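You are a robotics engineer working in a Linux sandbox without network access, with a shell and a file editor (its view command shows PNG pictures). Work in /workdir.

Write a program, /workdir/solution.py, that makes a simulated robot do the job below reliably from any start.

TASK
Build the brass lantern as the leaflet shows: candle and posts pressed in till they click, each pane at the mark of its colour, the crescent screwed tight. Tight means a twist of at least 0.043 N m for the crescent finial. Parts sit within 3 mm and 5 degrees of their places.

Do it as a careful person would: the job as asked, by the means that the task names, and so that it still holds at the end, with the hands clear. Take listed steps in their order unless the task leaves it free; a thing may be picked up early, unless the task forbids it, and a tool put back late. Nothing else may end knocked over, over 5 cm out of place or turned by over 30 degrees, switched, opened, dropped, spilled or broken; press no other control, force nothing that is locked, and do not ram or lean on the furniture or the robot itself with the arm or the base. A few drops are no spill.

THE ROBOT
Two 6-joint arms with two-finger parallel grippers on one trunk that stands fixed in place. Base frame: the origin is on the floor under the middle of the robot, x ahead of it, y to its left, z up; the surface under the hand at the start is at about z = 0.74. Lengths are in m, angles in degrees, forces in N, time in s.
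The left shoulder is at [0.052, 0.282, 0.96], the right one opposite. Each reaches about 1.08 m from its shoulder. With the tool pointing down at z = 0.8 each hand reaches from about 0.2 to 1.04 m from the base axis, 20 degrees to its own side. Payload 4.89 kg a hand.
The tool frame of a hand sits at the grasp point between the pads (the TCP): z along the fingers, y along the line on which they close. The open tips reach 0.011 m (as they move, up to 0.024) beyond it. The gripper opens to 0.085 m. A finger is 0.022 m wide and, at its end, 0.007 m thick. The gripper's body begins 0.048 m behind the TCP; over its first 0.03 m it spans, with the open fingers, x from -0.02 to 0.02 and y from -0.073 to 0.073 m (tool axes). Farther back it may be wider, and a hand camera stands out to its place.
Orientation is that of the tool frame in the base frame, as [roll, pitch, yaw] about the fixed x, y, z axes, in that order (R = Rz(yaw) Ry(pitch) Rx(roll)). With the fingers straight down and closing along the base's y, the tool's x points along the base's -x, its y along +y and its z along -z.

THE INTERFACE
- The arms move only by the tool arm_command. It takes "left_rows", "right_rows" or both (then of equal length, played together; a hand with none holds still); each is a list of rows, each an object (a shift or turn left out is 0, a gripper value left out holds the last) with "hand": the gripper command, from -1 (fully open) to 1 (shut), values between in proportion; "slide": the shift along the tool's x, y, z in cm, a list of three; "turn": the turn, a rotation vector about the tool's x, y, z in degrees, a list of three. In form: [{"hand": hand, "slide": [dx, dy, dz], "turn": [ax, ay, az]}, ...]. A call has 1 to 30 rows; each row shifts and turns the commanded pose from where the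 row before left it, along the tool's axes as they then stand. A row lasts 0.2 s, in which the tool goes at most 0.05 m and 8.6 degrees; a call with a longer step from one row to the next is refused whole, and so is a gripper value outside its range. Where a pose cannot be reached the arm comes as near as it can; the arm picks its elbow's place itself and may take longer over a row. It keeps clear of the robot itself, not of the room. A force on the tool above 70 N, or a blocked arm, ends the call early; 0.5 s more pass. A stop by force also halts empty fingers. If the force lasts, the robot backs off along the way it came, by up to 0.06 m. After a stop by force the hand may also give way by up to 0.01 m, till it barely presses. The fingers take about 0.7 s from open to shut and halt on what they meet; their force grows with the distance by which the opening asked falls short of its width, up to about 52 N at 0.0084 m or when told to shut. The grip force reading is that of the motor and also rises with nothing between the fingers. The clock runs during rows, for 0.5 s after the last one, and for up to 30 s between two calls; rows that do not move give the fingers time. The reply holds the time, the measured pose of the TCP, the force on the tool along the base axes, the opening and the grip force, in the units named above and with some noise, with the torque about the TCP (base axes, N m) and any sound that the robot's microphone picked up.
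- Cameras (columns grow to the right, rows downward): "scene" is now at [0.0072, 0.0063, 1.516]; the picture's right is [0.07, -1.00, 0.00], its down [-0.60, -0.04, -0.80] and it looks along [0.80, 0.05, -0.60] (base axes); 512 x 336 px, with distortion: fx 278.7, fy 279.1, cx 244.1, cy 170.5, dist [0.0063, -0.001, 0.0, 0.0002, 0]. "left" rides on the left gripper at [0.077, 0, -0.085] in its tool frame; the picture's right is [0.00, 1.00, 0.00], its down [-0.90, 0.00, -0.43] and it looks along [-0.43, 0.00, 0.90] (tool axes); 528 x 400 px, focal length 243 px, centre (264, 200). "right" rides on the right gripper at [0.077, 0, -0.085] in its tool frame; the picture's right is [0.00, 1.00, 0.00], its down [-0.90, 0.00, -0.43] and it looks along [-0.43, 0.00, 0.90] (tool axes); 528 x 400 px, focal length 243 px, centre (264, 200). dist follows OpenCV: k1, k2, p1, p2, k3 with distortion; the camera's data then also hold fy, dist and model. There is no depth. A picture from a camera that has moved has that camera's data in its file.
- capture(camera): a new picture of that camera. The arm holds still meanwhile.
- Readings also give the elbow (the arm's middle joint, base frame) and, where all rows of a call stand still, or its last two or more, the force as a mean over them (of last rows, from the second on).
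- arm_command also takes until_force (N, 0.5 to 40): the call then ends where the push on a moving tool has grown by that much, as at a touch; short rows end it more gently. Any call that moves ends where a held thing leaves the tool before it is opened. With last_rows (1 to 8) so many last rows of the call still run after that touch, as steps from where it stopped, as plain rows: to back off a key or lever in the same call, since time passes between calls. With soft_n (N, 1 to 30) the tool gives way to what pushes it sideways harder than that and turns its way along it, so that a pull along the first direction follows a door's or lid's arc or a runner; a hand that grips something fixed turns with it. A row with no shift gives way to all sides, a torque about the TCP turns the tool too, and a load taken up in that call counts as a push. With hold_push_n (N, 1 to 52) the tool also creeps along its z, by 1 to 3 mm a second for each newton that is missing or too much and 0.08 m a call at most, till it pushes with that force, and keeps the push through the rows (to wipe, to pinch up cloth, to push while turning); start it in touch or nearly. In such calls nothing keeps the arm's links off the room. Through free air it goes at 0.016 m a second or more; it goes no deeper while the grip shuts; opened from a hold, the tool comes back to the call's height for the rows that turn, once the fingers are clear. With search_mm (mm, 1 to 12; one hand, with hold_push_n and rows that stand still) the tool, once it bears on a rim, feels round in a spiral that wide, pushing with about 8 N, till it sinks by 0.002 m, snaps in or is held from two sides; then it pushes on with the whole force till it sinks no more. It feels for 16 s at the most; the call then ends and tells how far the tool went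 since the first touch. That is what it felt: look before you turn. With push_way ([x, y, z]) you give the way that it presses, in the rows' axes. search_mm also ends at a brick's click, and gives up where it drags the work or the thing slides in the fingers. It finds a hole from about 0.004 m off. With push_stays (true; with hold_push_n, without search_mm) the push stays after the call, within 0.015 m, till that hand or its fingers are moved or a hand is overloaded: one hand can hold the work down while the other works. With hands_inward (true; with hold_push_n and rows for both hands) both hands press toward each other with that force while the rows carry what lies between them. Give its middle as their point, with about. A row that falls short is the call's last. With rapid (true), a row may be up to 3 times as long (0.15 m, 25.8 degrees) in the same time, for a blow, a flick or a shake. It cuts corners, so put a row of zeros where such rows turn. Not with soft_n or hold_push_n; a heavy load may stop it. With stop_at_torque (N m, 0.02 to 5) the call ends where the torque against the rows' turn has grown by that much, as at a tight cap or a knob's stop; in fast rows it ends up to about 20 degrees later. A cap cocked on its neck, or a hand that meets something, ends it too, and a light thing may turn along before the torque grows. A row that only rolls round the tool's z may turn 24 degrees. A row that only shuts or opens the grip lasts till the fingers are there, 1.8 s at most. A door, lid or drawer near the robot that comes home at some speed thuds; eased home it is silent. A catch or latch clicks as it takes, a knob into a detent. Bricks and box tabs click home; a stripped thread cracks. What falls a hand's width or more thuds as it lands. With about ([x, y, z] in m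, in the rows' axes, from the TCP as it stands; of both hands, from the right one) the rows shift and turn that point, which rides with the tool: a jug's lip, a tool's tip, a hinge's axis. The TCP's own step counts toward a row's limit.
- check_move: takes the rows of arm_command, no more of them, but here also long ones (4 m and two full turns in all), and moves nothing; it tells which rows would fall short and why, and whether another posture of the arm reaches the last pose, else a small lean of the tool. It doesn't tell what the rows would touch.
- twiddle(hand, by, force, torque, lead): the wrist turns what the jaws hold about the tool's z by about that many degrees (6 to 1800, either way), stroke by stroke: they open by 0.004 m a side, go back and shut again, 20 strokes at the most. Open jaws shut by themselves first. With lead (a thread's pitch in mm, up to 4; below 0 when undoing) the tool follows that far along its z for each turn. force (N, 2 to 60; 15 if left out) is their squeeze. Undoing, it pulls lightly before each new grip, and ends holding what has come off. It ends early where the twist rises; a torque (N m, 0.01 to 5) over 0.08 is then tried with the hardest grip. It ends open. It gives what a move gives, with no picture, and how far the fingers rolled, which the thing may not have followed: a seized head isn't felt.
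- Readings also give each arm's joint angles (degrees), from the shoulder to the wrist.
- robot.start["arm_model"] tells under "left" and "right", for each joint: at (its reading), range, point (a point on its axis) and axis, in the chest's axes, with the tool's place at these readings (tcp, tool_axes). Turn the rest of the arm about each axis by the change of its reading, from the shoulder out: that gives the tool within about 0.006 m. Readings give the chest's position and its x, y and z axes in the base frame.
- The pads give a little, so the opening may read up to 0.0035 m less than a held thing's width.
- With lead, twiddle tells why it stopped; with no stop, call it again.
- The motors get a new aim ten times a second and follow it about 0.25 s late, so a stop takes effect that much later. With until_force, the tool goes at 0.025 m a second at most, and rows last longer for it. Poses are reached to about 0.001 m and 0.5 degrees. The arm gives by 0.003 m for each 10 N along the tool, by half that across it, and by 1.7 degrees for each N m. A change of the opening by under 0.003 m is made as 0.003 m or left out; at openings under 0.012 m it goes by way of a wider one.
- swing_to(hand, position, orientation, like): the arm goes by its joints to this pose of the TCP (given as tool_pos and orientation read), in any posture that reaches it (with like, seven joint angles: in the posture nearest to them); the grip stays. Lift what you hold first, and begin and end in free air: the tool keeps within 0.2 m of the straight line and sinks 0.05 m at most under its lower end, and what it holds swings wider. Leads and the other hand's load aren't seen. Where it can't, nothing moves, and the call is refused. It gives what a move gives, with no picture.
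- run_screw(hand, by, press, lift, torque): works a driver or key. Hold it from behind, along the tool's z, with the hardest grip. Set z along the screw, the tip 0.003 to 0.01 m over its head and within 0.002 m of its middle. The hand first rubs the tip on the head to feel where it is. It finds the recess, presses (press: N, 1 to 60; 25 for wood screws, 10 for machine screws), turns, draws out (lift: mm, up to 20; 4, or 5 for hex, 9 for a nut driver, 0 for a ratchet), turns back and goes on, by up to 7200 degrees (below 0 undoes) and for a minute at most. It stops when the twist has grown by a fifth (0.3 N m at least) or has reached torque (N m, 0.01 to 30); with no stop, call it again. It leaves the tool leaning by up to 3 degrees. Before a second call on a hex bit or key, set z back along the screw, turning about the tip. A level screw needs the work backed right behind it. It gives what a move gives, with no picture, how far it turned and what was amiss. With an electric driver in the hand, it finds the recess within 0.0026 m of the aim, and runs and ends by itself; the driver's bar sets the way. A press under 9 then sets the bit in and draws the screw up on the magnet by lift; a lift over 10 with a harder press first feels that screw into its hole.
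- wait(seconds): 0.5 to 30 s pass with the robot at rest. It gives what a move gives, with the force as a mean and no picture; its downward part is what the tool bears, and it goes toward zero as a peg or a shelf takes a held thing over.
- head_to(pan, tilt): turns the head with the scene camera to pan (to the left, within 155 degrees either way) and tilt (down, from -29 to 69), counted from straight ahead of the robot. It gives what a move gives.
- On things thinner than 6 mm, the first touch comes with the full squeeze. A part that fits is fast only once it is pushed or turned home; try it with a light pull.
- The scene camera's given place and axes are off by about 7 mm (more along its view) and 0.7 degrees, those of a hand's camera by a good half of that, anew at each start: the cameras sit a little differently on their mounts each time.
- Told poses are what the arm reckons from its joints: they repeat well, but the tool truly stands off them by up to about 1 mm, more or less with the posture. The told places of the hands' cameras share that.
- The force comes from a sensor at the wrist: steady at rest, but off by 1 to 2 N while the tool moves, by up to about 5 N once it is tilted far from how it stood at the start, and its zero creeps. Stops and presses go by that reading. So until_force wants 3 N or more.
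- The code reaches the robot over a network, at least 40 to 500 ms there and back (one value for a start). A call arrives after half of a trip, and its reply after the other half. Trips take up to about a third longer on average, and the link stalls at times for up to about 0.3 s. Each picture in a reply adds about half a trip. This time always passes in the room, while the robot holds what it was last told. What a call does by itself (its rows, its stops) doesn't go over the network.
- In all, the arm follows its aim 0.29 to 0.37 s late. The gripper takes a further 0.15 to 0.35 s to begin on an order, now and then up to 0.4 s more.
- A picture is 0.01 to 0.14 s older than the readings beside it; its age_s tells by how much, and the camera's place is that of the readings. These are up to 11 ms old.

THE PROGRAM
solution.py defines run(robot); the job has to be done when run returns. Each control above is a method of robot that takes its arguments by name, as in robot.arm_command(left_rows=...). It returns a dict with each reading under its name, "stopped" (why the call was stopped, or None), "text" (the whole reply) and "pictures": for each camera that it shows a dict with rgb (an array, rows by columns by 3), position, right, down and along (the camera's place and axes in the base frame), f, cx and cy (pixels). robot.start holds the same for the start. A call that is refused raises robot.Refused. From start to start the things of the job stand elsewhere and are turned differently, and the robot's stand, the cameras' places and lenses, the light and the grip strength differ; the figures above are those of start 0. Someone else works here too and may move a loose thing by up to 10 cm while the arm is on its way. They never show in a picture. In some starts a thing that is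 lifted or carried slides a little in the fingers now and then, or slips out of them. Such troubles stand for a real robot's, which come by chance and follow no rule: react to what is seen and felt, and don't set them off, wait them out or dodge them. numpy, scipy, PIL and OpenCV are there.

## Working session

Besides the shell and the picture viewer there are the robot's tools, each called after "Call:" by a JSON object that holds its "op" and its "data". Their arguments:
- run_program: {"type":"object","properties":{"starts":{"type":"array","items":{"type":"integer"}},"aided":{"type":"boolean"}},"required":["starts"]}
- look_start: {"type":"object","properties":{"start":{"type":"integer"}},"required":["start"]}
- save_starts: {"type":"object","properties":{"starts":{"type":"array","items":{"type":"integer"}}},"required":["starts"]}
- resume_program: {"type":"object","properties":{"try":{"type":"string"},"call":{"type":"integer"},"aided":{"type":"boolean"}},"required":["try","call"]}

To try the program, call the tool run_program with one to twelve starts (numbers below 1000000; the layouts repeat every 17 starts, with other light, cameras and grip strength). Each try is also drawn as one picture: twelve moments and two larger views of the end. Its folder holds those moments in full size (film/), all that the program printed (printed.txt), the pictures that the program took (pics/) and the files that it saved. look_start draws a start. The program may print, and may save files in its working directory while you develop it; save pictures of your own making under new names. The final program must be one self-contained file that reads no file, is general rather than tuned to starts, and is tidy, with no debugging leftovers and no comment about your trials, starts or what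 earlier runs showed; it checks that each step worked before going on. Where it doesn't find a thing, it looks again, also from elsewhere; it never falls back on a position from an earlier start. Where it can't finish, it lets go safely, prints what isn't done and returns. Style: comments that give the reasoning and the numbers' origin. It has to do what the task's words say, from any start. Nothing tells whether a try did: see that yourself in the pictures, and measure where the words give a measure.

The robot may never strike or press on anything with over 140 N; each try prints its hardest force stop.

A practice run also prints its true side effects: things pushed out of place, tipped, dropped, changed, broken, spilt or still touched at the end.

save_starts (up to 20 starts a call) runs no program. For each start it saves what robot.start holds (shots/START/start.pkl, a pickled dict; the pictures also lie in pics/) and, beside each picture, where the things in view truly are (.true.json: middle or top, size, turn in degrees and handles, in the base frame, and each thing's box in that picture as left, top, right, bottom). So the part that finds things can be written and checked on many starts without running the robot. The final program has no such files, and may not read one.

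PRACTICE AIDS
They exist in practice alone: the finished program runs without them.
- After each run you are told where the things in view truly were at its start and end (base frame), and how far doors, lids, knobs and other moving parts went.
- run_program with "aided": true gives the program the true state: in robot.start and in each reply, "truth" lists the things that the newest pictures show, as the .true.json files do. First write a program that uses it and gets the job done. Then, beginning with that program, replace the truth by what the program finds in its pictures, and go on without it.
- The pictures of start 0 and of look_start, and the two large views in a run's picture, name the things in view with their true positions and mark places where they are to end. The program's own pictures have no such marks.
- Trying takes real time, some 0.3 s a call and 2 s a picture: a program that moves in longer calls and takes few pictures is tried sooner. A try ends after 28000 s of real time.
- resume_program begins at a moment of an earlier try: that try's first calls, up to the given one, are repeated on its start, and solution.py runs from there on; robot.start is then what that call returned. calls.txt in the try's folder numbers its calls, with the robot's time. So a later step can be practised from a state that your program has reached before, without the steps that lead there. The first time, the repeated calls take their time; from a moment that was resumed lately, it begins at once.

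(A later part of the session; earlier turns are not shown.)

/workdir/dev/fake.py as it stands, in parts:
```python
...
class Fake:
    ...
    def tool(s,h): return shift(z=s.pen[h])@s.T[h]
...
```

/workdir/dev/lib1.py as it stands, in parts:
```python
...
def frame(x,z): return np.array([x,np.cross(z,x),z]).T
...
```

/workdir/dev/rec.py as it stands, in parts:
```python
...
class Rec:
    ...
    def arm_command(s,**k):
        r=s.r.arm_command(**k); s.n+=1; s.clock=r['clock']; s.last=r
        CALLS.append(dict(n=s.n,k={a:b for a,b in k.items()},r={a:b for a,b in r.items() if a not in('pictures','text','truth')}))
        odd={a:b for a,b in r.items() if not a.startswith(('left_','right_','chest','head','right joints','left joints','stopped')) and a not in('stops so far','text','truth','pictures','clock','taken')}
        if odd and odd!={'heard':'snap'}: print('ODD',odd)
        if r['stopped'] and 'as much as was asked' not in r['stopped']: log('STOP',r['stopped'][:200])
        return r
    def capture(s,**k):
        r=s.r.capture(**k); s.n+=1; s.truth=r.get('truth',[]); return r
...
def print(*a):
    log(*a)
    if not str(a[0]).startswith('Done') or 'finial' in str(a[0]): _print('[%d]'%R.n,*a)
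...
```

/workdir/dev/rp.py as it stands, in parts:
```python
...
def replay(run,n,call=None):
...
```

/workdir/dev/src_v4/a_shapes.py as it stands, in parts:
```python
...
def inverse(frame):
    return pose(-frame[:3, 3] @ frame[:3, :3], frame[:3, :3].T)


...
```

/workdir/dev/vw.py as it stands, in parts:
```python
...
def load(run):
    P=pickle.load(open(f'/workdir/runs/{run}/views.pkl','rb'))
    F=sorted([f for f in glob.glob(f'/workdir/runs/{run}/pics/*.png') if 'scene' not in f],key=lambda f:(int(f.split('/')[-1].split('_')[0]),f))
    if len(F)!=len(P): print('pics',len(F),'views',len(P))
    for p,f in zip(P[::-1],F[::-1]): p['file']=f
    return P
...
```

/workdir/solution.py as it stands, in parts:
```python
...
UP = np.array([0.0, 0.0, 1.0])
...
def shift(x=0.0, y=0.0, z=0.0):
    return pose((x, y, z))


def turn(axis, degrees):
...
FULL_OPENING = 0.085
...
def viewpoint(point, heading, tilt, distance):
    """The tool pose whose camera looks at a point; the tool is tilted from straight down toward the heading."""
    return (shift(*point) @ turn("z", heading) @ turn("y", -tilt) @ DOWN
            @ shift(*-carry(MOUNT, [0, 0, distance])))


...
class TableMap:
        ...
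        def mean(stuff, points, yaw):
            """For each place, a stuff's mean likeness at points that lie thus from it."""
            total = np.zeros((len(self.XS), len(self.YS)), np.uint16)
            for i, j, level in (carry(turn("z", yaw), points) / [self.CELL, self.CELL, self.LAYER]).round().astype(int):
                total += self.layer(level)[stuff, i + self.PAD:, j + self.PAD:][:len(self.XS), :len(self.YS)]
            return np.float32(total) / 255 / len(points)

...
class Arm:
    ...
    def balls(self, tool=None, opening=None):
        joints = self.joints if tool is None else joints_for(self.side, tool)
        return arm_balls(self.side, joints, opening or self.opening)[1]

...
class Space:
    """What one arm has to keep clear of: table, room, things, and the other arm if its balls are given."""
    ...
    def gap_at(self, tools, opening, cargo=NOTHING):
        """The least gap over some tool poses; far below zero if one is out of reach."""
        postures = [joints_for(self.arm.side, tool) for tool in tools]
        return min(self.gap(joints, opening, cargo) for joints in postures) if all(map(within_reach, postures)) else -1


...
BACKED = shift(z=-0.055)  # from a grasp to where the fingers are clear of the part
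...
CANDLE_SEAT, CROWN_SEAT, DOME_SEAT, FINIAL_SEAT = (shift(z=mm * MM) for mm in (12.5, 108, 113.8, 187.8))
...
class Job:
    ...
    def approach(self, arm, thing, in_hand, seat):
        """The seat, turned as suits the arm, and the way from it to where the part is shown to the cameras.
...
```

```bash
cd /workdir/dev; cat > desc.py <<'EOF'
import pickle,numpy as np,sys,glob,re
for d in sorted(glob.glob('../runs/02[6789]_*')):
    try: C=pickle.load(open(d+'/calls.pkl','rb'))
    except Exception as e: continue
    idx=[i for i,c in enumerate(C) if 'stop_at_torque' in c['k']]
    if not idx: continue
    h='left' if 'left_rows' in C[idx[0]]['k'] else 'right'
    i=idx[0]; z0=C[i-1]['r'][h+'_tool_pos'][2]
    L=[l for l in open(d+'/log.txt') if ' press' in l][-1]
    pre=' '.join('%.1f/%.1f'%((c['r'][h+'_tool_pos'][2]-z0)*1e3,c['r'][h+'_ft_force'][2]) for c in C[i-4:i])
    print(d[8:].ljust(13),pre,'|',' '.join('%.1f/%.1f(%d)'%((C[j]['r'][h+'_tool_pos'][2]-z0)*1e3,C[j]['r'][h+'_ft_force'][2],len(C[j]['k'][h+'_rows'])) for j in idx[:5]),'end %.1f'%((C[idx[-1]]['r'][h+'_tool_pos'][2]-z0)*1e3), L[L.rfind('(',0,L.rfind('(')):].strip())
EOF
python desc.py | cut -c1-230
```

```text
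027_start101  10.0/0.7 0.0/4.6 0.0/4.6 0.0/3.1 | -2.6/1.5(30) -3.0/1.1(7) -3.0/3.1(19) -3.8/0.6(18) -4.2/3.1(18) end -9.0 (np.True_, False) start [ 0.1 -0. ] (0.6 0.1 0.6|0 0 2)
027_start88   10.6/-0.4 0.0/3.5 0.0/3.2 0.0/2.2 | 0.1/0.6(30) -0.3/0.1(7) -1.4/2.3(18) -1.3/2.0(18) -2.2/2.6(18) end -6.2 (np.True_, False) start [0.3 0.5] (0.3 0.5 -0.4|0 -0 3)
027_start89   -0.1/0.0 0.0/0.2 0.0/2.0 0.0/2.1 | -1.1/2.5(30) -1.2/1.3(7) -1.6/3.3(18) -1.6/1.8(18) -2.8/2.0(18) end -10.6 (0.0 -0.0 0.5|1 0 3) (0.0 -0.0 0.5|0 0 3)
027_start91   0.1/-0.2 0.1/-0.3 0.0/3.1 0.0/3.3 | -0.8/2.2(30) -1.0/2.0(9) -1.8/1.9(18) -2.3/1.7(18) -2.8/0.1(18) end -10.0 (-0.6 -0.5 0.5|1 -0 4) (-0.6 -0.5 0.5|1 -0 4)
027_start92   0.1/0.3 0.1/0.4 0.0/3.9 0.0/3.8 | -0.5/3.1(30) -0.5/3.3(6) -1.2/1.2(18) -1.5/3.4(18) -2.0/0.5(18) end -5.8 (-0.3 -0.2 -1.3|-1 1 4) (-0.3 -0.2 -1.3|-0 0 3)
027_start93   0.0/0.4 0.0/0.1 0.1/1.8 0.0/2.4 | -0.9/0.5(30) -0.7/0.8(10) -1.9/0.2(18) -3.1/2.0(18) -4.3/1.8(18) end -8.2 (-0.1 0.7 0.7|1 -1 3) (-0.2 0.7 0.6|1 -0 3)
027_start94   0.2/0.3 0.2/0.1 0.0/4.1 0.0/2.7 | -0.6/0.1(30) -0.7/0.0(8) -2.3/3.2(18) -3.1/2.9(18) -3.8/2.8(18) end -7.6 (0.5 -0.7 -0.5|0 -1 5) (0.5 -0.7 -0.5|0 -0 4)
027_start95   0.1/0.5 0.1/-0.5 0.0/4.1 0.0/3.9 | -1.1/2.7(30) -1.0/0.5(7) -1.8/2.6(18) -2.5/0.1(18) -2.9/2.2(18) end -6.8 (0.5 0.1 -0.0|1 -1 4) (0.5 0.1 -0.0|1 -1 4)
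027_start96   0.2/1.5 0.2/0.0 0.1/4.3 0.0/4.3 | -0.3/0.8(30) -0.4/0.6(8) -1.3/0.6(18) -1.9/2.9(18) -2.6/0.7(18) end -6.3 (0.1 -0.3 -0.4|1 -1 5) (0.1 -0.3 -0.5|1 -1 5)
027_start97   11.0/-0.8 0.0/1.7 -0.1/2.3 0.0/0.2 | -0.7/2.4(30) -0.8/0.5(7) -1.6/2.3(19) -2.1/2.2(18) -2.5/2.5(18) end -6.3 (np.True_, False) start [0.4 0.1] (-0.4 -0.4 -0.7|0 0 1)
028_start100  0.0/1.6 0.0/0.9 0.0/4.6 0.0/4.4 | -1.0/1.0(30) -1.0/0.9(8) -1.6/0.9(18) -2.1/0.9(18) -2.6/3.5(18) end -6.3 (0.3 -0.3 0.6|0 -0 4) (0.3 -0.4 0.6|1 -1 4)
028_start102  0.1/-0.6 0.0/0.0 0.0/1.9 0.0/1.6 | -0.9/2.0(30) -0.9/3.0(7) -1.2/2.1(19) -4.0/1.3(18) -5.6/3.1(18) end -10.5 (0.2 0.6 0.4|1 -0 3) (0.2 0.6 0.4|1 -0 3)
028_start103  10.7/0.9 0.0/3.0 0.0/3.5 0.0/3.4 | -0.7/3.6(30) -0.8/2.8(8) -1.7/1.5(19) -2.2/1.0(18) -2.6/0.6(18) end -8.8 (np.True_, False) start [-0.  -0.1] (0.7 -0.5 -0.4|1 0 3)
028_start104  10.7/-0.8 0.0/2.6 0.0/2.8 0.0/2.6 | -0.7/2.0(30) -0.8/2.6(9) -1.7/2.7(18) -2.3/0.5(18) -2.4/0.2(18) end -6.5 (np.True_, False) start [0.  0.2] (0.1 0.4 -0.1|1 -1 3)
028_start105  -0.1/0.3 -0.1/0.3 -0.1/4.2 0.0/3.5 | -1.3/2.7(30) -1.3/3.1(7) -2.1/0.8(18) -2.6/0.2(18) -3.1/2.7(18) end -7.1 (0.7 -0.1 1.1|-1 -1 5) (0.7 -0.0 1.2|-1 -1 5)
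028_start107  9.9/0.7 0.0/3.7 0.0/3.4 0.0/3.5 | -0.8/0.9(30) -0.8/0.5(9) -1.6/2.9(18) -2.9/3.2(18) -3.7/0.9(18) end -7.0 (np.True_, False) start [-0.7 -0.4] (-0.0 -0.4 0.6|0 -1 2)
028_start109  0.1/0.9 0.1/0.2 0.0/3.6 0.0/3.8 | -0.6/0.3(30) -0.7/1.8(6) -1.7/-0.2(19) -1.6/0.5(17) -2.0/2.7(18) end -10.3 (0.2 -0.2 -1.3|-1 1 4) (0.3 -0.2 -1.3|-0 1 4)
028_start121  10.4/0.4 0.0/2.9 0.0/3.6 0.0/3.8 | -0.4/0.9(30) -0.6/3.3(8) -2.2/3.0(19) -3.1/1.1(18) -3.7/1.4(18) end -7.8 (np.True_, False) start [ 0.5 -0.3] (0.6 0.1 -0.4|-1 1 3)
028_start87   10.8/0.1 0.0/2.2 0.0/2.2 0.0/2.2 | -0.6/0.6(30) -0.8/2.6(9) -1.4/3.3(18) -1.7/2.7(18) -2.4/0.9(18) end -5.9 
028_start90   0.1/2.5 0.2/1.1 0.0/5.8 0.0/4.3 | -1.1/3.3(30) -1.1/1.8(9) -1.6/3.5(18) -2.0/1.5(18) -2.7/1.1(18) end -6.5 (-0.6 0.4 0.3|1 -1 5) (-0.6 0.4 0.3|0 -1 4)
028_start98   0.1/-0.7 0.1/-0.8 0.0/2.7 0.0/2.6 | -0.4/0.2(30) -0.6/0.5(9) -2.4/2.2(18) -3.4/1.6(18) -3.4/1.7(18) end -7.5 (0.1 0.2 0.2|0 -1 4) (0.1 0.2 0.2|-0 -2 4)
028_start99   10.6/-0.1 0.0/3.4 0.0/3.6 0.0/3.2 | -0.8/0.6(30) -1.1/2.7(9) -1.6/0.7(18) -2.2/2.3(18) -3.0/2.9(18) end -6.6 (np.True_, False) start [0.3 0.2] (-0.4 0.3 -0.2|0 -1 4)
029_start119  0.1/0.1 0.2/0.7 0.1/4.3 0.0/4.9 | -1.0/3.2(30) -1.2/3.0(6) -2.2/3.3(19) -2.7/2.7(17) -3.4/0.8(19) end -7.2 (-0.0 0.5 0.3|1 0 4) (0.2 0.4 0.2|1 0 5)
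029_start122  10.1/-1.0 0.0/1.9 0.0/1.7 0.0/1.8 | -0.7/2.2(30) -0.9/2.2(7) -1.7/1.8(18) -2.1/1.7(18) -2.8/1.9(18) end -5.5 (np.True_, False) start [-0.3  0.3] (-0.4 0.0 0.2|0 -1 3)
029_start124  10.6/0.8 0.0/4.0 0.0/4.0 0.0/4.1 | -0.5/1.1(30) -0.5/0.4(9) -1.4/1.3(18) -1.8/3.2(18) -2.3/1.7(18) end -5.7 (np.True_, False) start [-0.  -0.8] (0.2 0.2 -0.3|1 -2 3)
029_start125  0.2/1.3 0.2/1.2 0.0/4.7 0.0/4.6 | -0.3/1.6(30) -0.5/1.3(8) -1.2/1.8(19) -2.2/0.8(18) -2.4/0.9(18) end -6.0 (-1.1 -0.1 -0.3|-1 1 4) (-1.0 -0.1 -0.3|-1 1 4)
029_start126  0.0/0.8 0.1/0.9 0.0/3.5 0.0/0.9 | 0.0/-0.1(30) 0.0/0.5(6) -0.1/1.9(19) -0.8/3.2(18) -2.0/3.3(18) end -6.9 (-1.2 0.9 -1.5|0 0 4) (-1.1 0.9 -1.5|0 0 1)
029_start127  0.2/1.0 0.2/0.2 0.0/3.6 0.0/3.4 | -0.7/3.5(30) -0.8/0.4(10) -1.7/2.7(18) -2.8/0.2(18) -3.9/-0.1(18) end -9.6 (-0.4 -0.3 0.9|-0 1 4) (-0.3 -0.4 0.9|-1 1 3)
029_start131  0.0/-0.5 0.0/-0.7 0.0/3.0 0.0/2.9 | -0.5/-0.3(30) -0.7/1.9(10) -1.4/2.0(18) -1.8/-0.3(18) -2.2/1.7(18) end -6.1 (-0.0 0.6 0.1|0 1 4) (-0.0 0.6 0.1|0 1 4)
029_start133  10.3/-0.3 0.0/1.2 0.0/2.0 0.0/0.7 | -0.8/0.4(30) -1.0/1.1(9) -1.6/1.4(18) -2.4/3.7(18) -3.8/1.4(18) end -6.5 (np.True_, False) start [-0.4 -1. ] (0.6 0.3 0.5|0 -0 1)
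029_start134  11.1/-0.3 0.0/2.3 0.0/2.3 0.0/2.4 | -0.7/2.5(30) -1.0/2.3(8) -1.6/2.7(18) -1.9/2.5(18) -2.5/2.7(18) end -6.3 (np.True_, False) start [0.7 0.2] (0.1 -0.5 -0.5|-1 -0 3)
029_start135  0.1/-0.3 0.1/-0.6 0.0/3.0 0.0/3.0 | -0.9/0.2(30) -0.9/2.5(7) -1.8/2.1(19) -2.4/2.5(18) -2.8/2.0(18) end -10.4 (-0.5 -0.3 -0.4|1 -0 4) (-0.5 -0.3 -0.4|1 -0 4)
029_start138  0.1/0.7 0.1/0.0 0.0/4.2 0.0/4.1 | -0.2/1.1(30) -0.8/2.9(8) -1.6/3.0(19) -2.2/2.6(18) -2.5/2.9(18) end -6.4 (0.2 -0.4 -0.2|0 -0 4) (0.2 -0.4 -0.2|1 -0 4)
029_start155  11.5/-0.7 -0.1/2.6 -0.1/2.3 0.0/2.1 | -0.6/0.8(30) -0.7/2.1(9) -2.1/0.0(18) -2.2/0.5(18) -2.9/-0.2(18) end -7.2 (np.True_, False) start [-0.9 -0. ] (0.3 0.0 -0.4|-1 0 3)
```

```bash
cd /workdir; cp solution.py dev/solution_v8.py; cat > dev/exp_head.py <<'EOF'
import numpy as np
from scipy.spatial.transform import Rotation
np.set_printoptions(precision=2,suppress=True,linewidth=200)
class B:
    def __init__(s,robot,h):
        s.r=robot; s.h=h; s.rd(robot.start); s.p0=s.p.copy(); s.F0=s.F.copy()
    def rd(s,r):
        s.last=r; s.p=np.array(r[s.h+'_tool_pos']); s.R=Rotation.from_euler('xyz',r[s.h+'_orientation'],degrees=True).as_matrix()
        s.F=np.array(r[s.h+'_ft_force']); s.T=np.array(r[s.h+'_ft_torque']); s.w=r[s.h+'_width']
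    def cmd(s,rows,**k):
        r=s.r.arm_command(**{s.h+'_rows':rows},**k); s.rd(r); return r
    def to(s,mm,pace=3,still=0,**k):
        d=s.R.T@(s.p0+np.array(mm)*1e-3-s.p); n=int(np.linalg.norm(d)*1e3/pace)+1
        return s.cmd([{'slide':(d*100/n).tolist()}]*n+[{}]*still,**k)
    def say(s,t):
        print(t.ljust(16),'p',(s.p-s.p0)*1e3,'F',s.F-s.F0,'T',s.T,'w %.1f'%(s.w*1e3),s.last.get('heard',''),(s.last['stopped'] or '')[:40])
    def still(s,n=4): s.cmd([{}]*n)
EOF
cat dev/exp_head.py > solution.py; cat >> solution.py <<'EOF'
def run(robot):
    b=B(robot,'right'); print(robot.start['text'][:900])
    b.still(6); b.F0=b.F.copy(); b.say('rest')
    for off in (5,4,3,2,1,0):
        b.to([0,off,0],still=6); b.say('poised %g'%off)
        b.to([0,off,-15],1.2,until_force=4); b.still(); b.say(' touch')
        z=(b.p-b.p0)[2]*1e3
        b.to([0,off,z+4],2,still=8); b.say(' lifted 4')
        if b.F[2]-b.F0[2]<-1: print('ATTACHED?'); break
    robot.capture(camera='left'); robot.capture(camera='right')
EOF
```

```text
(no output)
```

Call:
{"op": "resume_program", "data": {"try": "030_start209", "call": 658, "aided": true}}

```text
start 209: the program ran to its end; ended at 1455 s after 23 calls; force stops 0; side effects: ln finial is still touched; picture: runs/031_start209/film.png
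truly, at the start (base frame, m): lantern base middle [0.885, -0.07, 0.754], turned -90.0 degrees; red pane middle [0.778, -0.311, 0.798], turned -93.0 degrees; green pane middle [0.835, -0.445, 0.798], turned -93.0 degrees; blue pane middle [0.774, -0.376, 0.798], turned -93.0 degrees; red pane middle [0.838, -0.38, 0.798], turned -93.0 degrees; green pane middle [0.771, -0.441, 0.798], turned -93.0 degrees; blue pane middle [0.841, -0.315, 0.798], turned -93.0 degrees; lantern crown middle [1.017, 0.232, 0.747], turned -12.0 degrees; lantern dome middle [0.946, -0.403, 0.781], turned 149.0 degrees; battery candle middle [0.873, 0.065, 0.758], turned 50.0 degrees; lantern post middle [0.82, 0.323, 0.806], turned -107.0 degrees; lantern post middle [0.804, 0.27, 0.806], turned -107.0 degrees; lantern post middle [0.788, 0.218, 0.806], turned -107.0 degrees; lantern post middle [0.874, 0.306, 0.806], turned -107.0 degrees; lantern post middle [0.858, 0.254, 0.806], turned -107.0 degrees; lantern post middle [0.841, 0.201, 0.806], turned -107.0 degrees
truly, at the end (base frame, m): lantern base middle [0.724, -0.025, 0.754], turned -91.0 degrees; red pane middle [0.698, 0.021, 0.802], turned -151.0 degrees; blue pane middle [0.749, 0.019, 0.802], turned -31.0 degrees; green pane middle [0.673, -0.024, 0.802], turned -91.0 degrees; blue pane middle [0.697, -0.067, 0.802], turned -30.0 degrees; lantern crown middle [0.725, -0.025, 0.855], turned 29.0 degrees; lantern dome middle [0.724, -0.024, 0.899], turned 149.0 degrees; lantern post middle [0.773, -0.055, 0.811], turned -168.0 degrees; lantern post middle [0.673, -0.053, 0.811], turned -121.0 degrees; lantern post middle [0.723, -0.083, 0.811], turned -121.0 degrees; lantern post middle [0.725, 0.033, 0.811], turned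 -121.0 degrees; lantern post middle [0.774, 0.003, 0.811], turned -121.0 degrees; lantern post middle [0.674, 0.005, 0.811], turned -121.0 degrees; crescent finial middle [0.724, -0.024, 0.962], turned 149.0 degrees; drilled block middle [0.831, 0.262, 0.752], turned -107.0 degrees; grooved block middle [0.806, -0.378, 0.753], turned -93.0 degrees
clock: 1403.3
left_tool_pos: [0.6882, 0.1361, 1.0992]
left_orientation: [179.9, 34.8, 89.9]
left_ft_force: [0.1, -1.5, 0.2]
left_ft_torque: [0.21, 0.03, -0.02]
left_width: 0.0853
left_finger_force: 0.1
left_joint angles: [1.1, 19.8, 0.0, 79.5, 100.2, 55.2, -88.7]
left_elbow: [0.204, 0.4098, 1.3599]
right_tool_pos: [0.724, -0.0249, 0.9933]
right_orientation: [179.8, -1.0, -30.7]
right_ft_force: [0.5, -1.4, -0.7]
right_ft_torque: [0.21, 0.08, 0.0]
right_width: 0.0039
right_finger_force: 39.0
right_joint angles: [21.1, 39.7, 0.0, 58.0, 98.2, 90.9, -128.3]
right_elbow: [0.3111, -0.3159, 1.2869]
right joints allow a turn about the tool's z of: [300.0, -40.0]
chest position: [-0.0001, -0.0001, 0.96]
chest axes: [[1.0, 0.0, 0.0], [0.0, 1.0, 0.0], [0.0, 0.0, 1.0]]
head pan, tilt: [0.4, 30.3]
rest             p [0. 0. 0.] F [0. 0. 0.] T [0.19 0.1  0.  ] w 3.9  
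poised 5         p [-0.2  4.4  0.1] F [-0.1 -0.2 -0.2] T [ 0.22  0.08 -0.01] w 3.9  
 touch           p [ 0.6  5.8 -4.3] F [-0.3  0.1  0.6] T [ 0.17  0.05 -0.02] w 3.9  
 lifted 4        p [-0.4  4.3 -0.4] F [ 0.5 -0.3 -0.5] T [ 0.23  0.17 -0.01] w 3.9  
poised 4         p [0.6 4.4 0.4] F [-0.2  0.2 -0.1] T [ 0.16  0.07 -0.02] w 3.9  
 touch           p [ 0.9  4.6 -4.3] F [-0.4  0.   0.5] T [ 0.18  0.04 -0.01] w 3.9  
 lifted 4        p [-0.3  3.2 -0.7] F [ 0.   0.6 -0.3] T [ 0.11  0.09 -0.02] w 3.9  
poised 3         p [-0.1  3.3  0.4] F [-0.1  0.5 -0.4] T [ 0.13  0.09 -0.02] w 3.9  
 touch           p [-0.1  3.4 -4.2] F [-0.3  0.4  0.2] T [ 0.13  0.05 -0.01] w 3.9  
 lifted 4        p [-0.1  2.5 -0.3] F [-0.3  0.5 -0.3] T [0.12 0.05 0.  ] w 3.9  
poised 2         p [-0.1  2.5 -0.3] F [-0.1  0.3 -0.3] T [0.16 0.08 0.  ] w 3.9  
 touch           p [-0.2  2.3 -4.2] F [-0.5 -0.1  0.7] T [0.19 0.04 0.  ] w 3.9  
 lifted 4        p [ 0.   2.5 -0.5] F [ 0.   0.4 -0.2] T [ 0.13  0.11 -0.02] w 3.9  
poised 1         p [0.4 0.3 0.2] F [-0.4  0.5 -0.6] T [ 0.12  0.04 -0.01] w 3.9  
 touch           p [ 0.   0.3 -6.5] F [0.  0.5 0.7] T [ 0.17  0.16 -0.01] w 3.9  
 lifted 4        p [ 0.   1.  -3.3] F [-0.3 -0.1 -1.6] T [ 0.17  0.08 -0.01] w 3.9  
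ATTACHED?
```

```bash
cd /workdir; cat dev/exp_head.py > solution.py; cat >> solution.py <<'EOF'
def side(b,d=2.5):
    c=(b.p-b.p0)*1e3
    for way in ([d,0,0],[-d,0,0],[0,d,0],[0,-d,0]):
        b.to(c+way,1,still=4); b.say('  side %s'%way)
    b.to(c,1,still=4); b.say('  back')
def run(robot):
    b=B(robot,'right')
    b.still(6); b.F0=b.F.copy(); b.say('rest')
    b.to([0,5,0],still=3); b.to([0,5,-15],1.2,until_force=4); b.still(); b.say('touch off 5')
    c=(b.p-b.p0)*1e3
    for way in ([2.5,0,0],[-2.5,0,0],[0,2.5,0]):
        b.to(c+way,1,still=4); b.say('  rim side %s'%way)
    b.to([0,5,0],still=3); b.to([0,3,0],still=3); b.to([0,3,-15],1.2,until_force=4); b.still(); b.say('touch off 3')
    r=b.cmd([{}]*3,hold_push_n=4,search_mm=5); print(r['text']); print({k:v for k,v in r.items() if not k.startswith(('left','right','text','pictures','truth'))})
    b.still(); b.say('searched')
    r=b.cmd([{}]*3,hold_push_n=4,search_mm=5); print({k:v for k,v in r.items() if not k.startswith(('left','right','text','pictures','truth'))})
    b.still(); b.say('searched again')
    side(b)
    robot.capture(camera='left'); robot.capture(camera='right')
EOF
```

```text
(no output)
```

Call:
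{"op": "resume_program", "data": {"try": "030_start209", "call": 658, "aided": true}}

```text
start 209: the program ran to its end; ended at 1479 s after 22 calls; force stops 0; side effects: ln finial is still touched; picture: runs/032_start209/film.png
truly, at the start (base frame, m): lantern base middle [0.885, -0.07, 0.754], turned -90.0 degrees; red pane middle [0.778, -0.311, 0.798], turned -93.0 degrees; green pane middle [0.835, -0.445, 0.798], turned -93.0 degrees; blue pane middle [0.774, -0.376, 0.798], turned -93.0 degrees; red pane middle [0.838, -0.38, 0.798], turned -93.0 degrees; green pane middle [0.771, -0.441, 0.798], turned -93.0 degrees; blue pane middle [0.841, -0.315, 0.798], turned -93.0 degrees; lantern crown middle [1.017, 0.232, 0.747], turned -12.0 degrees; lantern dome middle [0.946, -0.403, 0.781], turned 149.0 degrees; battery candle middle [0.873, 0.065, 0.758], turned 50.0 degrees; lantern post middle [0.82, 0.323, 0.806], turned -107.0 degrees; lantern post middle [0.804, 0.27, 0.806], turned -107.0 degrees; lantern post middle [0.788, 0.218, 0.806], turned -107.0 degrees; lantern post middle [0.874, 0.306, 0.806], turned -107.0 degrees; lantern post middle [0.858, 0.254, 0.806], turned -107.0 degrees; lantern post middle [0.841, 0.201, 0.806], turned -107.0 degrees
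truly, at the end (base frame, m): lantern base middle [0.724, -0.025, 0.754], turned -91.0 degrees; red pane middle [0.698, 0.021, 0.802], turned -151.0 degrees; blue pane middle [0.749, 0.019, 0.802], turned -31.0 degrees; green pane middle [0.673, -0.024, 0.802], turned -91.0 degrees; blue pane middle [0.697, -0.068, 0.802], turned -30.0 degrees; lantern crown middle [0.724, -0.026, 0.855], turned 29.0 degrees; lantern dome middle [0.724, -0.027, 0.896], turned 150.0 degrees; lantern post middle [0.773, -0.055, 0.811], turned -168.0 degrees; lantern post middle [0.673, -0.053, 0.811], turned -121.0 degrees; lantern post middle [0.723, -0.083, 0.811], turned -121.0 degrees; lantern post middle [0.725, 0.033, 0.811], turned -121.0 degrees; lantern post middle [0.774, 0.003, 0.811], turned -121.0 degrees; lantern post middle [0.674, 0.005, 0.811], turned -121.0 degrees; crescent finial middle [0.724, -0.027, 0.958], turned 150.0 degrees; drilled block middle [0.831, 0.262, 0.752], turned -107.0 degrees; grooved block middle [0.806, -0.378, 0.753], turned -93.0 degrees
 3.9  
touch off 5      p [ 0.5  5.8 -4.3] F [-0.2 -0.1  0.6] T [ 0.21  0.08 -0.01] w 3.9  
  rim side [2.5, 0, 0] p [ 2.8  5.6 -4.1] F [-0.1  0.2  0.1] T [ 0.15  0.1  -0.01] w 3.9  
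  rim side [-2.5, 0, 0] p [-1.5  5.5 -4.2] F [ 0.1  0.9 -0.1] T [ 0.09  0.12 -0.01] w 3.9  
  rim side [0, 2.5, 0] p [ 0.7  7.6 -4.2] F [-0.2  0.3  0.1] T [ 0.15  0.06 -0.01] w 3.9  
touch off 3      p [-0.3  3.2 -4.3] F [-0.1  0.2  0.7] T [0.18 0.08 0.  ] w 3.9  
clock: 1444.3
left_tool_pos: [0.6882, 0.1361, 1.0993]
left_orientation: [179.9, 34.8, 89.9]
left_ft_force: [0.4, -1.4, 0.5]
left_mean force: [0.2, -1.54, 0.33]
left_ft_torque: [0.21, 0.04, -0.04]
left_width: 0.0853
left_finger_force: 0.0
left_joint angles: [1.1, 19.8, 0.0, 79.5, 100.1, 55.2, -88.7]
left_elbow: [0.204, 0.4098, 1.3599]
right_tool_pos: [0.7252, -0.024, 0.9869]
right_orientation: [179.5, 0.4, -30.8]
right_ft_force: [-1.0, -3.1, 1.0]
right_mean force: [0.44, -1.37, 3.18]
right_ft_torque: [0.12, 0.18, -0.02]
right_width: 0.0039
right_finger_force: 39.2
right_joint angles: [20.8, 40.7, 0.0, 57.0, 97.0, 90.0, -128.4]
right_elbow: [0.316, -0.3148, 1.282]
right joints allow a turn about the tool's z of: [300.0, -40.0]
the right tool went since the first touch: [0.0015, -0.0024, -0.0023]
chest position: [-0.0002, -0.0001, 0.96]
chest axes: [[1.0, 0.0, 0.0001], [0.0, 1.0, 0.0], [-0.0001, 0.0, 1.0]]
head pan, tilt: [0.4, 30.3]
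{'stopped': None, 'clock': 1444.3, 'the right tool went since the first touch': [0.0015, -0.0024, -0.0023], 'chest position': [-0.0002, -0.0001, 0.96], 'chest axes': [[1.0, 0.0, 0.0001], [0.0, 1.0, 0.0], [-0.0001, 0.0, 1.0]], 'head pan, tilt': [0.4, 30.3]}
searched         p [ 1.2  1.1 -6.3] F [-1.8 -1.4  1.6] T [ 0.05  0.19 -0.01] w 3.9  
{'stopped': None, 'clock': 1463.6, 'the right tool went since the first touch': [0.0001, -0.0036, -0.0001], 'chest position': [-0.0002, 0.0, 0.96], 'chest axes': [[1.0, 0.0, 0.0001], [0.0, 1.0, -0.0001], [-0.0001, 0.0001, 1.0]], 'head pan, tilt': [0.4, 30.3]}
searched again   p [ 1.2 -2.7 -6.8] F [0.9 3.  4.3] T [ 0.24  0.06 -0.02] w 3.9  
  side [2.5, 0, 0] p [ 2.3 -2.6 -6.8] F [-1.7  2.5  4.8] T [ 0.29  0.16 -0.03] w 3.9  
  side [-2.5, 0, 0] p [ 0.3 -2.5 -6.7] F [1.6 3.  5. ] T [ 0.22 -0.13 -0.02] w 3.9  
  side [0, 2.5, 0] p [ 0.8 -1.5 -7.2] F [0.7 1.1 4.1] T [ 0.12 -0.04 -0.02] w 3.9  
  side [0, -2.5, 0] p [ 1.2 -3.6 -6.7] F [0.2 4.2 3.7] T [ 0.3   0.09 -0.02] w 3.9  
  back           p [ 1.3 -3.1 -6.9] F [0.3 3.7 4.7] T [ 0.22  0.11 -0.01] w 3.9
```

```bash
cd /workdir; cat dev/rp.py; cat runs/030_start211/printed.txt; sed -n 590,660p runs/030_start211/calls.txt | sed 's/arm_command/a/;s/capture/C/' | tr '\n' ';'; grep -n "measure\|press\|Done" runs/029_start126/log.txt | tail -8 | cut -c1-260
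```

```text
# rebuild a Job from a recorded view:  job=replay(run,n)
from vw import *
class Start:
    class Refused(Exception): pass
def reading(p):
    r={}
    for h,T in p['tools'].items():
        r[h+'_tool_pos']=T[:3,3].tolist(); r[h+'_orientation']=Rotation.from_matrix(T[:3,:3]).as_euler('xyz',degrees=True).tolist(); r[h+'_width']=p['w'][h]; r[h+'_ft_force']=r[h+'_ft_torque']=[0,0,0]
    r['pictures']={h:{'rgb':np.zeros((400,528,3),np.uint8)} for h in p['tools']}
    return r
def replay(run,n,call=None):
    P=load(run); p=[p for p in P if p['n']<=n][-1]
    R=Start(); R.start=reading(p); job=Job(R); c=job.cell
    for t,(nm,col,F,on,d) in zip(c.things,p['state']):
        t.frame,t.on,t.colour=F,c.things[on] if on is not None else None,col; t.doubted=False
        if col: t.shape=pane_shape(col)
    eyes={}; V=[view_of(q,eyes) for q in P if q['n']<=26]; q=next(q for q in P if not any(s[4] for s in q['state'])); T0=things_of(q['state'])
    M=TableMap(V,T0); c.floor,c.backdrop,c.to_edge=TABLE,M.backdrop(T0),M.distance_to_edge(); ac=TableMap.YS[c.to_edge.any(0)]; c.left,c.right=max(c.left,ac.max()),min(c.right,ac.min())
    for a in c.arms:
        if a.name in p['load']: a.hold(c.things[p['load'][a.name]])
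    job.P=P; job.C=pickle.load(open(f'../runs/{run}/calls.pkl','rb'))
    return job
def goto(job,n):
    r=[c for c in job.C if c['n']<=n][-1]['r']
    for a in job.cell.arms: a.read(r)
Done: base.
Done: candle.
Done: posts.
Done: panes.
Done: crown.
Done: dome.
Trying again: the finial can't be put in as it is held.
Trying again: the finial slipped out of the left hand.
Trying again: the finial had to be drawn into the open.
Trying again: the finial had to be drawn into the open.
Trying again: the finial had to be drawn into the open.
Trying again: the finial had to be drawn into the open.
Trying again: the finial had to be drawn into the open.
Trying again: the finial had to be drawn into the open.
Trying again: the finial had to be drawn into the open.
Trying again: the finial had to be drawn into the open.
Trying again: the finial had to be drawn into the open.
Trying again: the finial had to be drawn into the open.
Trying again: the finial had to be drawn into the open.
Giving up: the finial had to be drawn into the open. Not done: finial.
590 1156.0 s a;591 1158.2 s a;592 1158.4 s C;593 1161.0 s a;594 1161.2 s C;595 1164.1 s a;596 1164.3 s C;597 1166.8 s a;598 1167.0 s C;599 1170.5 s a;600 1170.7 s C;601 1173.1 s a;602 1173.4 s C;603 1176.2 s a;604 1176.6 s C;605 1178.8 s a;606 1179.0 s C;607 1181.3 s a;608 1182.8 s a;609 1183.0 s C;610 1184.4 s a;611 1186.8 s a;612 1188.4 s a;613 1189.8 s a;614 1191.9 s a;615 1201.6 s a;616 1203.4 s a;617 1206.9 s a;618 1207.1 s C;619 1207.4 s C;620 1208.9 s a;621 1211.3 s a;622 1212.7 s a;623 1214.4 s a;624 1217.6 s a;625 1219.0 s a;626 1220.8 s a;627 1231.3 s a;628 1233.3 s a;629 1233.6 s C;630 1233.9 s C;631 1240.4 s a;632 1244.6 s a;633 1244.9 s C;634 1245.2 s C;635 1246.8 s a;636 1247.8 s a;637 1248.8 s a;638 1250.3 s a;639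 1253.3 s a;640 1254.7 s a;641 1256.3 s a;642 1257.9 s a;643 1259.5 s a;644 1261.2 s a;645 1268.0 s a;646 1270.0 s a;647 1271.7 s a;648 1274.3 s a;649 1275.5 s a;650 1277.1 s a;651 1282.5 s a;652 1286.5 s a;653 1289.0 s a;654 1289.2 s C;655 1291.8 s a;656 1292.0 s C;657 1294.8 s a;658 1295.1 s C;659 1297.6 s a;660 1297.8 s C;101:[571 1262s]  press (np.True_, False) start [-0.1 -0.1] (0.0 -0.2 0.6|-0 -0 4) (0.0 -0.2 0.6|1 -0 2)
103:[576 1269s] Done: dome.
106:[590 1303s]  measure True rough [-0.1  0.4 -0.4 -2.3  1.3 -0.2] base [ 0.  0. -0.] 142/0.76 141/0.78 140/0.74 144/0.56 139/0.78 140/0.77 139/0.78 126/0.29 137/0.79 121/0.20 [] truth None
108:[602 1334s]  measure True rough [ 1.4  0.1 -1.   0.  -5.6  0. ] base [-0.9 -0.5 -0. ] 18/0.69 16/0.71 17/0.68 16/0.68 19/0.72 17/0.67 1/0.00 18/0.70 8/0.07 38/0.13 [('base', 399, 0.58)] truth None
109:[606 1346s]  measure True fine [ 0. -0. -0.  0. -0. -0.] base [0.9 1.  0.1] 0/0.00 [('base', 431, 0.58)] truth None
110:[614 1361s]  press (np.True_, False) start [ 0.9 -0.6] (-1.2 0.9 -1.5|0 0 4) (-1.1 0.9 -1.5|0 0 1)
111:[676 1524s] STOP stopped in row 18 (left hand): the torque grew by the amount asked; the commanded pose is now the measured one
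114:[682 1533s] Done: crescent.
```

```bash
cd /workdir/dev; export OMP_NUM_THREADS=1 OPENBLAS_NUM_THREADS=1; cat vw.py | head -30; cp solution_v8.py ../solution.py; cat > t_watch.py <<'EOF'
from rp import *
job=replay('029_start126',602); c=job.cell
arm=next(a for a in c.arms if a.load); w=arm.other; thing=arm.load
seat,away=job.approach(arm,thing,arm.in_hand,FINIAL_SEAT)
ta=lambda o:o@job.base.frame@seat@inverse(arm.in_hand)
print(arm.name,job.base.middle,'watcher',w.tool[:3,3])
for name,tools in (('no sweep',[arm.tool,ta(shift(z=.017)),ta(np.eye(4))@BACKED,ta(np.eye(4))]),('sweep',[arm.tool,ta(shift(z=.017)),ta(np.eye(4))@BACKED]+[ta(np.eye(4))@turn('z',r) for r in range(0,360,45)])):
    swept=np.vstack([arm.balls(t,arm.opening+.02) for t in tools]); sp=Space(c,w,spared=[thing],beside=swept)
    point=np.mean([(t@arm.in_hand)[:3,3] for t in tools[:2]],0)+.03*UP
    print(name,[(h,t,d,round(sp.gap_at([viewpoint(point,h*w.side,t,d)],FULL_OPENING)*1e3)) for h,t,d in product((0,30,60,90,115),(20,35),(.23,.29))])
EOF
python t_watch.py; grep -n "def viewpoint" -A14 ../src/*.py
```

```text
# viewer for recorded runs: python vw.py RUN n1 n2 ... [-s scale] [-c name]
from off import *
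import sol
def load(run):
    P=pickle.load(open(f'/workdir/runs/{run}/views.pkl','rb'))
    F=sorted([f for f in glob.glob(f'/workdir/runs/{run}/pics/*.png') if 'scene' not in f],key=lambda f:(int(f.split('/')[-1].split('_')[0]),f))
    if len(F)!=len(P): print('pics',len(F),'views',len(P))
    for p,f in zip(P[::-1],F[::-1]): p['file']=f
    return P
def things_of(state,marks=None):
    T=[Thing(n,F) for n,c,F,on,d in state]
    for t,(n,c,F,on,d) in zip(T,state):
        t.on=T[on] if on is not None else None; t.colour=c; t.doubted=d
        if c: t.shape=pane_shape(c)
    return T
class E: pass
def view_of(p,eyes=None):
    rgb=cv2.imdecode(p['png'],cv2.IMREAD_COLOR) if 'png' in p else cv2.imread(p['file'])[:,:,::-1].copy()
    e=eyes.setdefault(p['h'],Eye(rgb)) if eyes is not None else Eye(rgb)
    e.mount=p['mount']; e.cloth_hue=p['hue']
    B=np.vstack([arm_balls(SIDE[h],joints_for(SIDE[h],p['tools'][h]),p['w'][h])[1] for h in SIDE])
    v=View(e,p['tools'][p['h']],B,rgb); v.raw=rgb; v.n=p['n']; return v
if __name__=='__main__':
    import argparse; a=argparse.ArgumentParser(); a.add_argument('run'); a.add_argument('n',type=int,nargs='+'); a.add_argument('-s',type=int,default=1); a.add_argument('-c'); a.add_argument('-r',type=int,default=60); a.add_argument('-k',type=int,default=2); a.add_argument('--raw',action='store_true'); a.add_argument('--next',action='store_true'); a=a.parse_args()
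    P=load(a.run); ims=[]
    for n in a.n:
        k=min(range(len(P)),key=lambda k:abs(P[k]['n']-n)); p=P[k]; v=view_of(p); T=things_of(p['state'])
        if a.next:
            k2=next(j for j in range(k,len(P)) if P[j]['n']>p['n']+1); q=P[k2]; T=things_of(q['state'])
            for h,i in q['load'].items(): T[i].frame=p['tools'][h]@inverse(q['tools'][h])@T[i].frame
left [ 0.68 -0.15  0.75] watcher [ 0.87 -0.21  0.88]
no sweep [(0, 20, 0.23, -74), (0, 20, 0.29, -53), (0, 35, 0.23, -32), (0, 35, 0.29, -8), (30, 20, 0.23, -51), (30, 20, 0.29, -19), (30, 35, 0.23, 5), (30, 35, 0.29, 37), (60, 20, 0.23, -43), (60, 20, 0.29, -12), (60, 35, 0.23, -20), (60, 35, 0.29, 6), (90, 20, 0.23, -55), (90, 20, 0.29, -15), (90, 35, 0.23, -26), (90, 35, 0.29, 10), (115, 20, 0.23, -51), (115, 20, 0.29, -16), (115, 35, 0.23, -26), (115, 35, 0.29, -8)]
sweep [(0, 20, 0.23, -74), (0, 20, 0.29, -53), (0, 35, 0.23, -32), (0, 35, 0.29, -8), (30, 20, 0.23, -51), (30, 20, 0.29, -19), (30, 35, 0.23, -17), (30, 35, 0.29, 11), (60, 20, 0.23, -43), (60, 20, 0.29, -12), (60, 35, 0.23, -20), (60, 35, 0.29, 6), (90, 20, 0.23, -55), (90, 20, 0.29, -15), (90, 35, 0.23, -26), (90, 35, 0.29, 3), (115, 20, 0.23, -51), (115, 20, 0.29, -16), (115, 35, 0.23, -26), (115, 35, 0.29, -8)]
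../src/c_vision.py:58:def viewpoint(point, heading, tilt, distance):
../src/c_vision.py-59-    """The tool pose whose camera looks at a point; the tool is tilted from straight down toward the heading."""
../src/c_vision.py-60-    return (shift(*point) @ turn("z", heading) @ turn("y", -tilt) @ DOWN
../src/c_vision.py-61-            @ shift(*-carry(MOUNT, [0, 0, distance])))
../src/c_vision.py-62-
../src/c_vision.py-63-
../src/c_vision.py-64-class Sight:
../src/c_vision.py-65-    """What a camera would see from a tool pose, given the robot's bulk."""
../src/c_vision.py-66-
../src/c_vision.py-67-    SIZE = np.array([528, 400])
../src/c_vision.py-68-
../src/c_vision.py-69-    def __init__(self, eye, tool, balls):
../src/c_vision.py-70-        self.eye, self.tool, self.balls = eye, tool, balls
../src/c_vision.py-71-        self.robot_depth = self._robot_depth()
../src/c_vision.py-72-
```

```bash
cd /workdir; cat dev/exp_head.py > solution.py; cat >> solution.py <<'EOF'
def run(robot):
    b=B(robot,'left')
    b.still(6); b.F0=b.F.copy(); b.say('rest'); print(b.p0,b.R)
    b.to([0,0,-18],1.2,until_force=4); b.still(); b.say('touch as aimed')
    c=(b.p-b.p0)*1e3
    b.cmd([{}]*5,hold_push_n=3); b.say('held')
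    b.cmd([{}]*5,hold_push_n=3); b.say('held')
    r=b.cmd([{}]*3,hold_push_n=4,search_mm=6); print({k:v for k,v in r.items() if not k.startswith(('left','right','text','pictures','truth','chest','head'))})
    b.still(); b.say('searched')
    b.cmd([{}]*5,hold_push_n=3); b.say('held')
    c=(b.p-b.p0)*1e3
    b.to(c+[0,0,5],2,still=8); b.say('lifted')
    b.to(c+[0,0,1],2,still=3); b.cmd([{}]*5,hold_push_n=3); b.say('held')
    for k in range(3):
        b.cmd([{'turn':[0,0,-5]}]*2,hold_push_n=2); b.say('back 10')
        b.to(c+[0,0,5],2,still=8); b.say('lifted')
        b.to(c+[0,0,1],2,still=3); b.cmd([{}]*5,hold_push_n=3); b.say('held')
EOF
```

```text
(no output)
```

Call:
{"op": "resume_program", "data": {"try": "030_start211", "call": 637, "aided": true}}

```text
start 211: the program ran to its end; ended at 1312 s after 23 calls; force stops 0; side effects: ln finial is still touched; picture: runs/033_start211/film.png
truly, at the start (base frame, m): lantern base middle [0.913, -0.179, 0.754], turned -145.0 degrees; red pane middle [0.847, -0.369, 0.798], turned -90.0 degrees; green pane middle [0.912, -0.498, 0.798], turned -90.0 degrees; blue pane middle [0.848, -0.434, 0.798], turned -90.0 degrees; red pane middle [0.912, -0.433, 0.798], turned -90.0 degrees; green pane middle [0.848, -0.499, 0.798], turned -90.0 degrees; blue pane middle [0.911, -0.368, 0.798], turned -90.0 degrees; lantern crown middle [1.005, 0.018, 0.747], turned -90.0 degrees; lantern dome middle [0.734, -0.165, 0.781], turned -165.0 degrees; battery candle middle [0.897, 0.077, 0.758], turned -75.0 degrees; lantern post middle [0.73, 0.108, 0.806], turned -94.0 degrees; lantern post middle [0.727, 0.053, 0.806], turned -94.0 degrees; lantern post middle [0.724, -0.002, 0.806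], turned -94.0 degrees; lantern post middle [0.786, 0.104, 0.806], turned -94.0 degrees; lantern post middle [0.783, 0.049, 0.806], turned -94.0 degrees; lantern post middle [0.779, -0.006, 0.806], turned -94.0 degrees
truly, at the end (base frame, m): lantern base middle [0.681, -0.151, 0.754], turned -146.0 degrees; green pane middle [0.709, -0.193, 0.802], turned -146.0 degrees; blue pane middle [0.628, -0.155, 0.802], turned -86.0 degrees; green pane middle [0.653, -0.109, 0.802], turned -146.0 degrees; blue pane middle [0.733, -0.147, 0.802], turned -86.0 degrees; lantern crown middle [0.681, -0.151, 0.855], turned -86.0 degrees; lantern dome middle [0.681, -0.152, 0.896], turned -146.0 degrees; battery candle middle [0.681, -0.151, 0.784], turned 96.0 degrees; lantern post middle [0.733, -0.176, 0.811], turned -85.0 degrees; lantern post middle [0.633, -0.183, 0.811], turned -116.0 degrees; lantern post middle [0.685, -0.208, 0.811], turned -116.0 degrees; lantern post middle [0.676, -0.093, 0.811], turned -116.0 degrees; lantern post middle [0.729, -0.118, 0.811], turned -114.0 degrees; lantern post middle [0.628, -0.125, 0.811], turned -119.0 degrees; crescent finial middle [0.685, -0.154, 0.961], turned -56.0 degrees; grooved block middle [0.88, -0.433, 0.753], turned -90.0 degrees
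rest             p [-0.1  0.   0. ] F [0. 0. 0.] T [-0.04  0.25 -0.04] w 4.0  
[ 0.68 -0.15  1.  ] [[ 0.07 -1.    0.01]
 [-0.99 -0.07 -0.12]
 [ 0.12  0.   -0.99]]
touch as aimed   p [ -0.2  -1.1 -16.9] F [-0.6  0.   0.3] T [-0.05  0.16 -0.01] w 4.0  
held             p [ -0.1  -1.  -18.5] F [-0.9  0.2  2.6] T [-0.08  0.08 -0.02] w 4.0  
held             p [ -0.2  -0.9 -18.5] F [-0.8  0.3  1. ] T [-0.1   0.11 -0.03] w 4.0  
{'stopped': None, 'clock': 1277.5, 'the left tool went since the first touch': [0.0031, 0.0005, 0.0001]}
searched         p [  2.7  -0.3 -18.3] F [-3.1  4.   3.7] T [ 0.13  0.31 -0.04] w 4.0  
held             p [  2.9  -0.7 -18. ] F [-2.   3.8  1.9] T [ 0.09  0.27 -0.04] w 4.0  
lifted           p [  3.9  -2.3 -13.2] F [-0.6  0.1 -0.5] T [-0.08  0.16 -0.03] w 4.0  
held             p [  3.   -0.8 -18.4] F [-0.8 -0.3  3.8] T [ 0.04  0.18 -0.03] w 4.0  
back 10          p [  2.7  -0.5 -18.5] F [-0.2  0.   0.2] T [-0.07  0.21 -0.04] w 4.0  
lifted           p [  2.4  -1.6 -13.6] F [-0.8  0.  -0.6] T [-0.05  0.14 -0.04] w 4.0  
held             p [  3.5  -0.5 -18.5] F [-0.7  0.2  2.4] T [-0.08  0.16 -0.02] w 4.0  
back 10          p [  3.6  -0.3 -18.5] F [-1.2  0.2  0.3] T [-0.04  0.09  0.  ] w 4.0  
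lifted           p [  2.9  -1.1 -13.4] F [-0.4 -0.1 -1.1] T [-0.05  0.17 -0.04] w 4.0  
held             p [  3.   -0.4 -18.3] F [-0.4  0.9  2.3] T [-0.12  0.17 -0.04] w 4.0  
back 10          p [  3.2  -0.1 -18.3] F [-0.1  0.6  0.3] T [-0.12  0.17 -0.04] w 4.0  
lifted           p [  2.6  -1.2 -13.3] F [-0.6  0.4 -1.2] T [-0.12  0.16 -0.05] w 4.0  
held             p [  2.8  -1.3 -18. ] F [-0.1 -0.3  2.7] T [-0.02  0.21 -0.03] w 4.0
```

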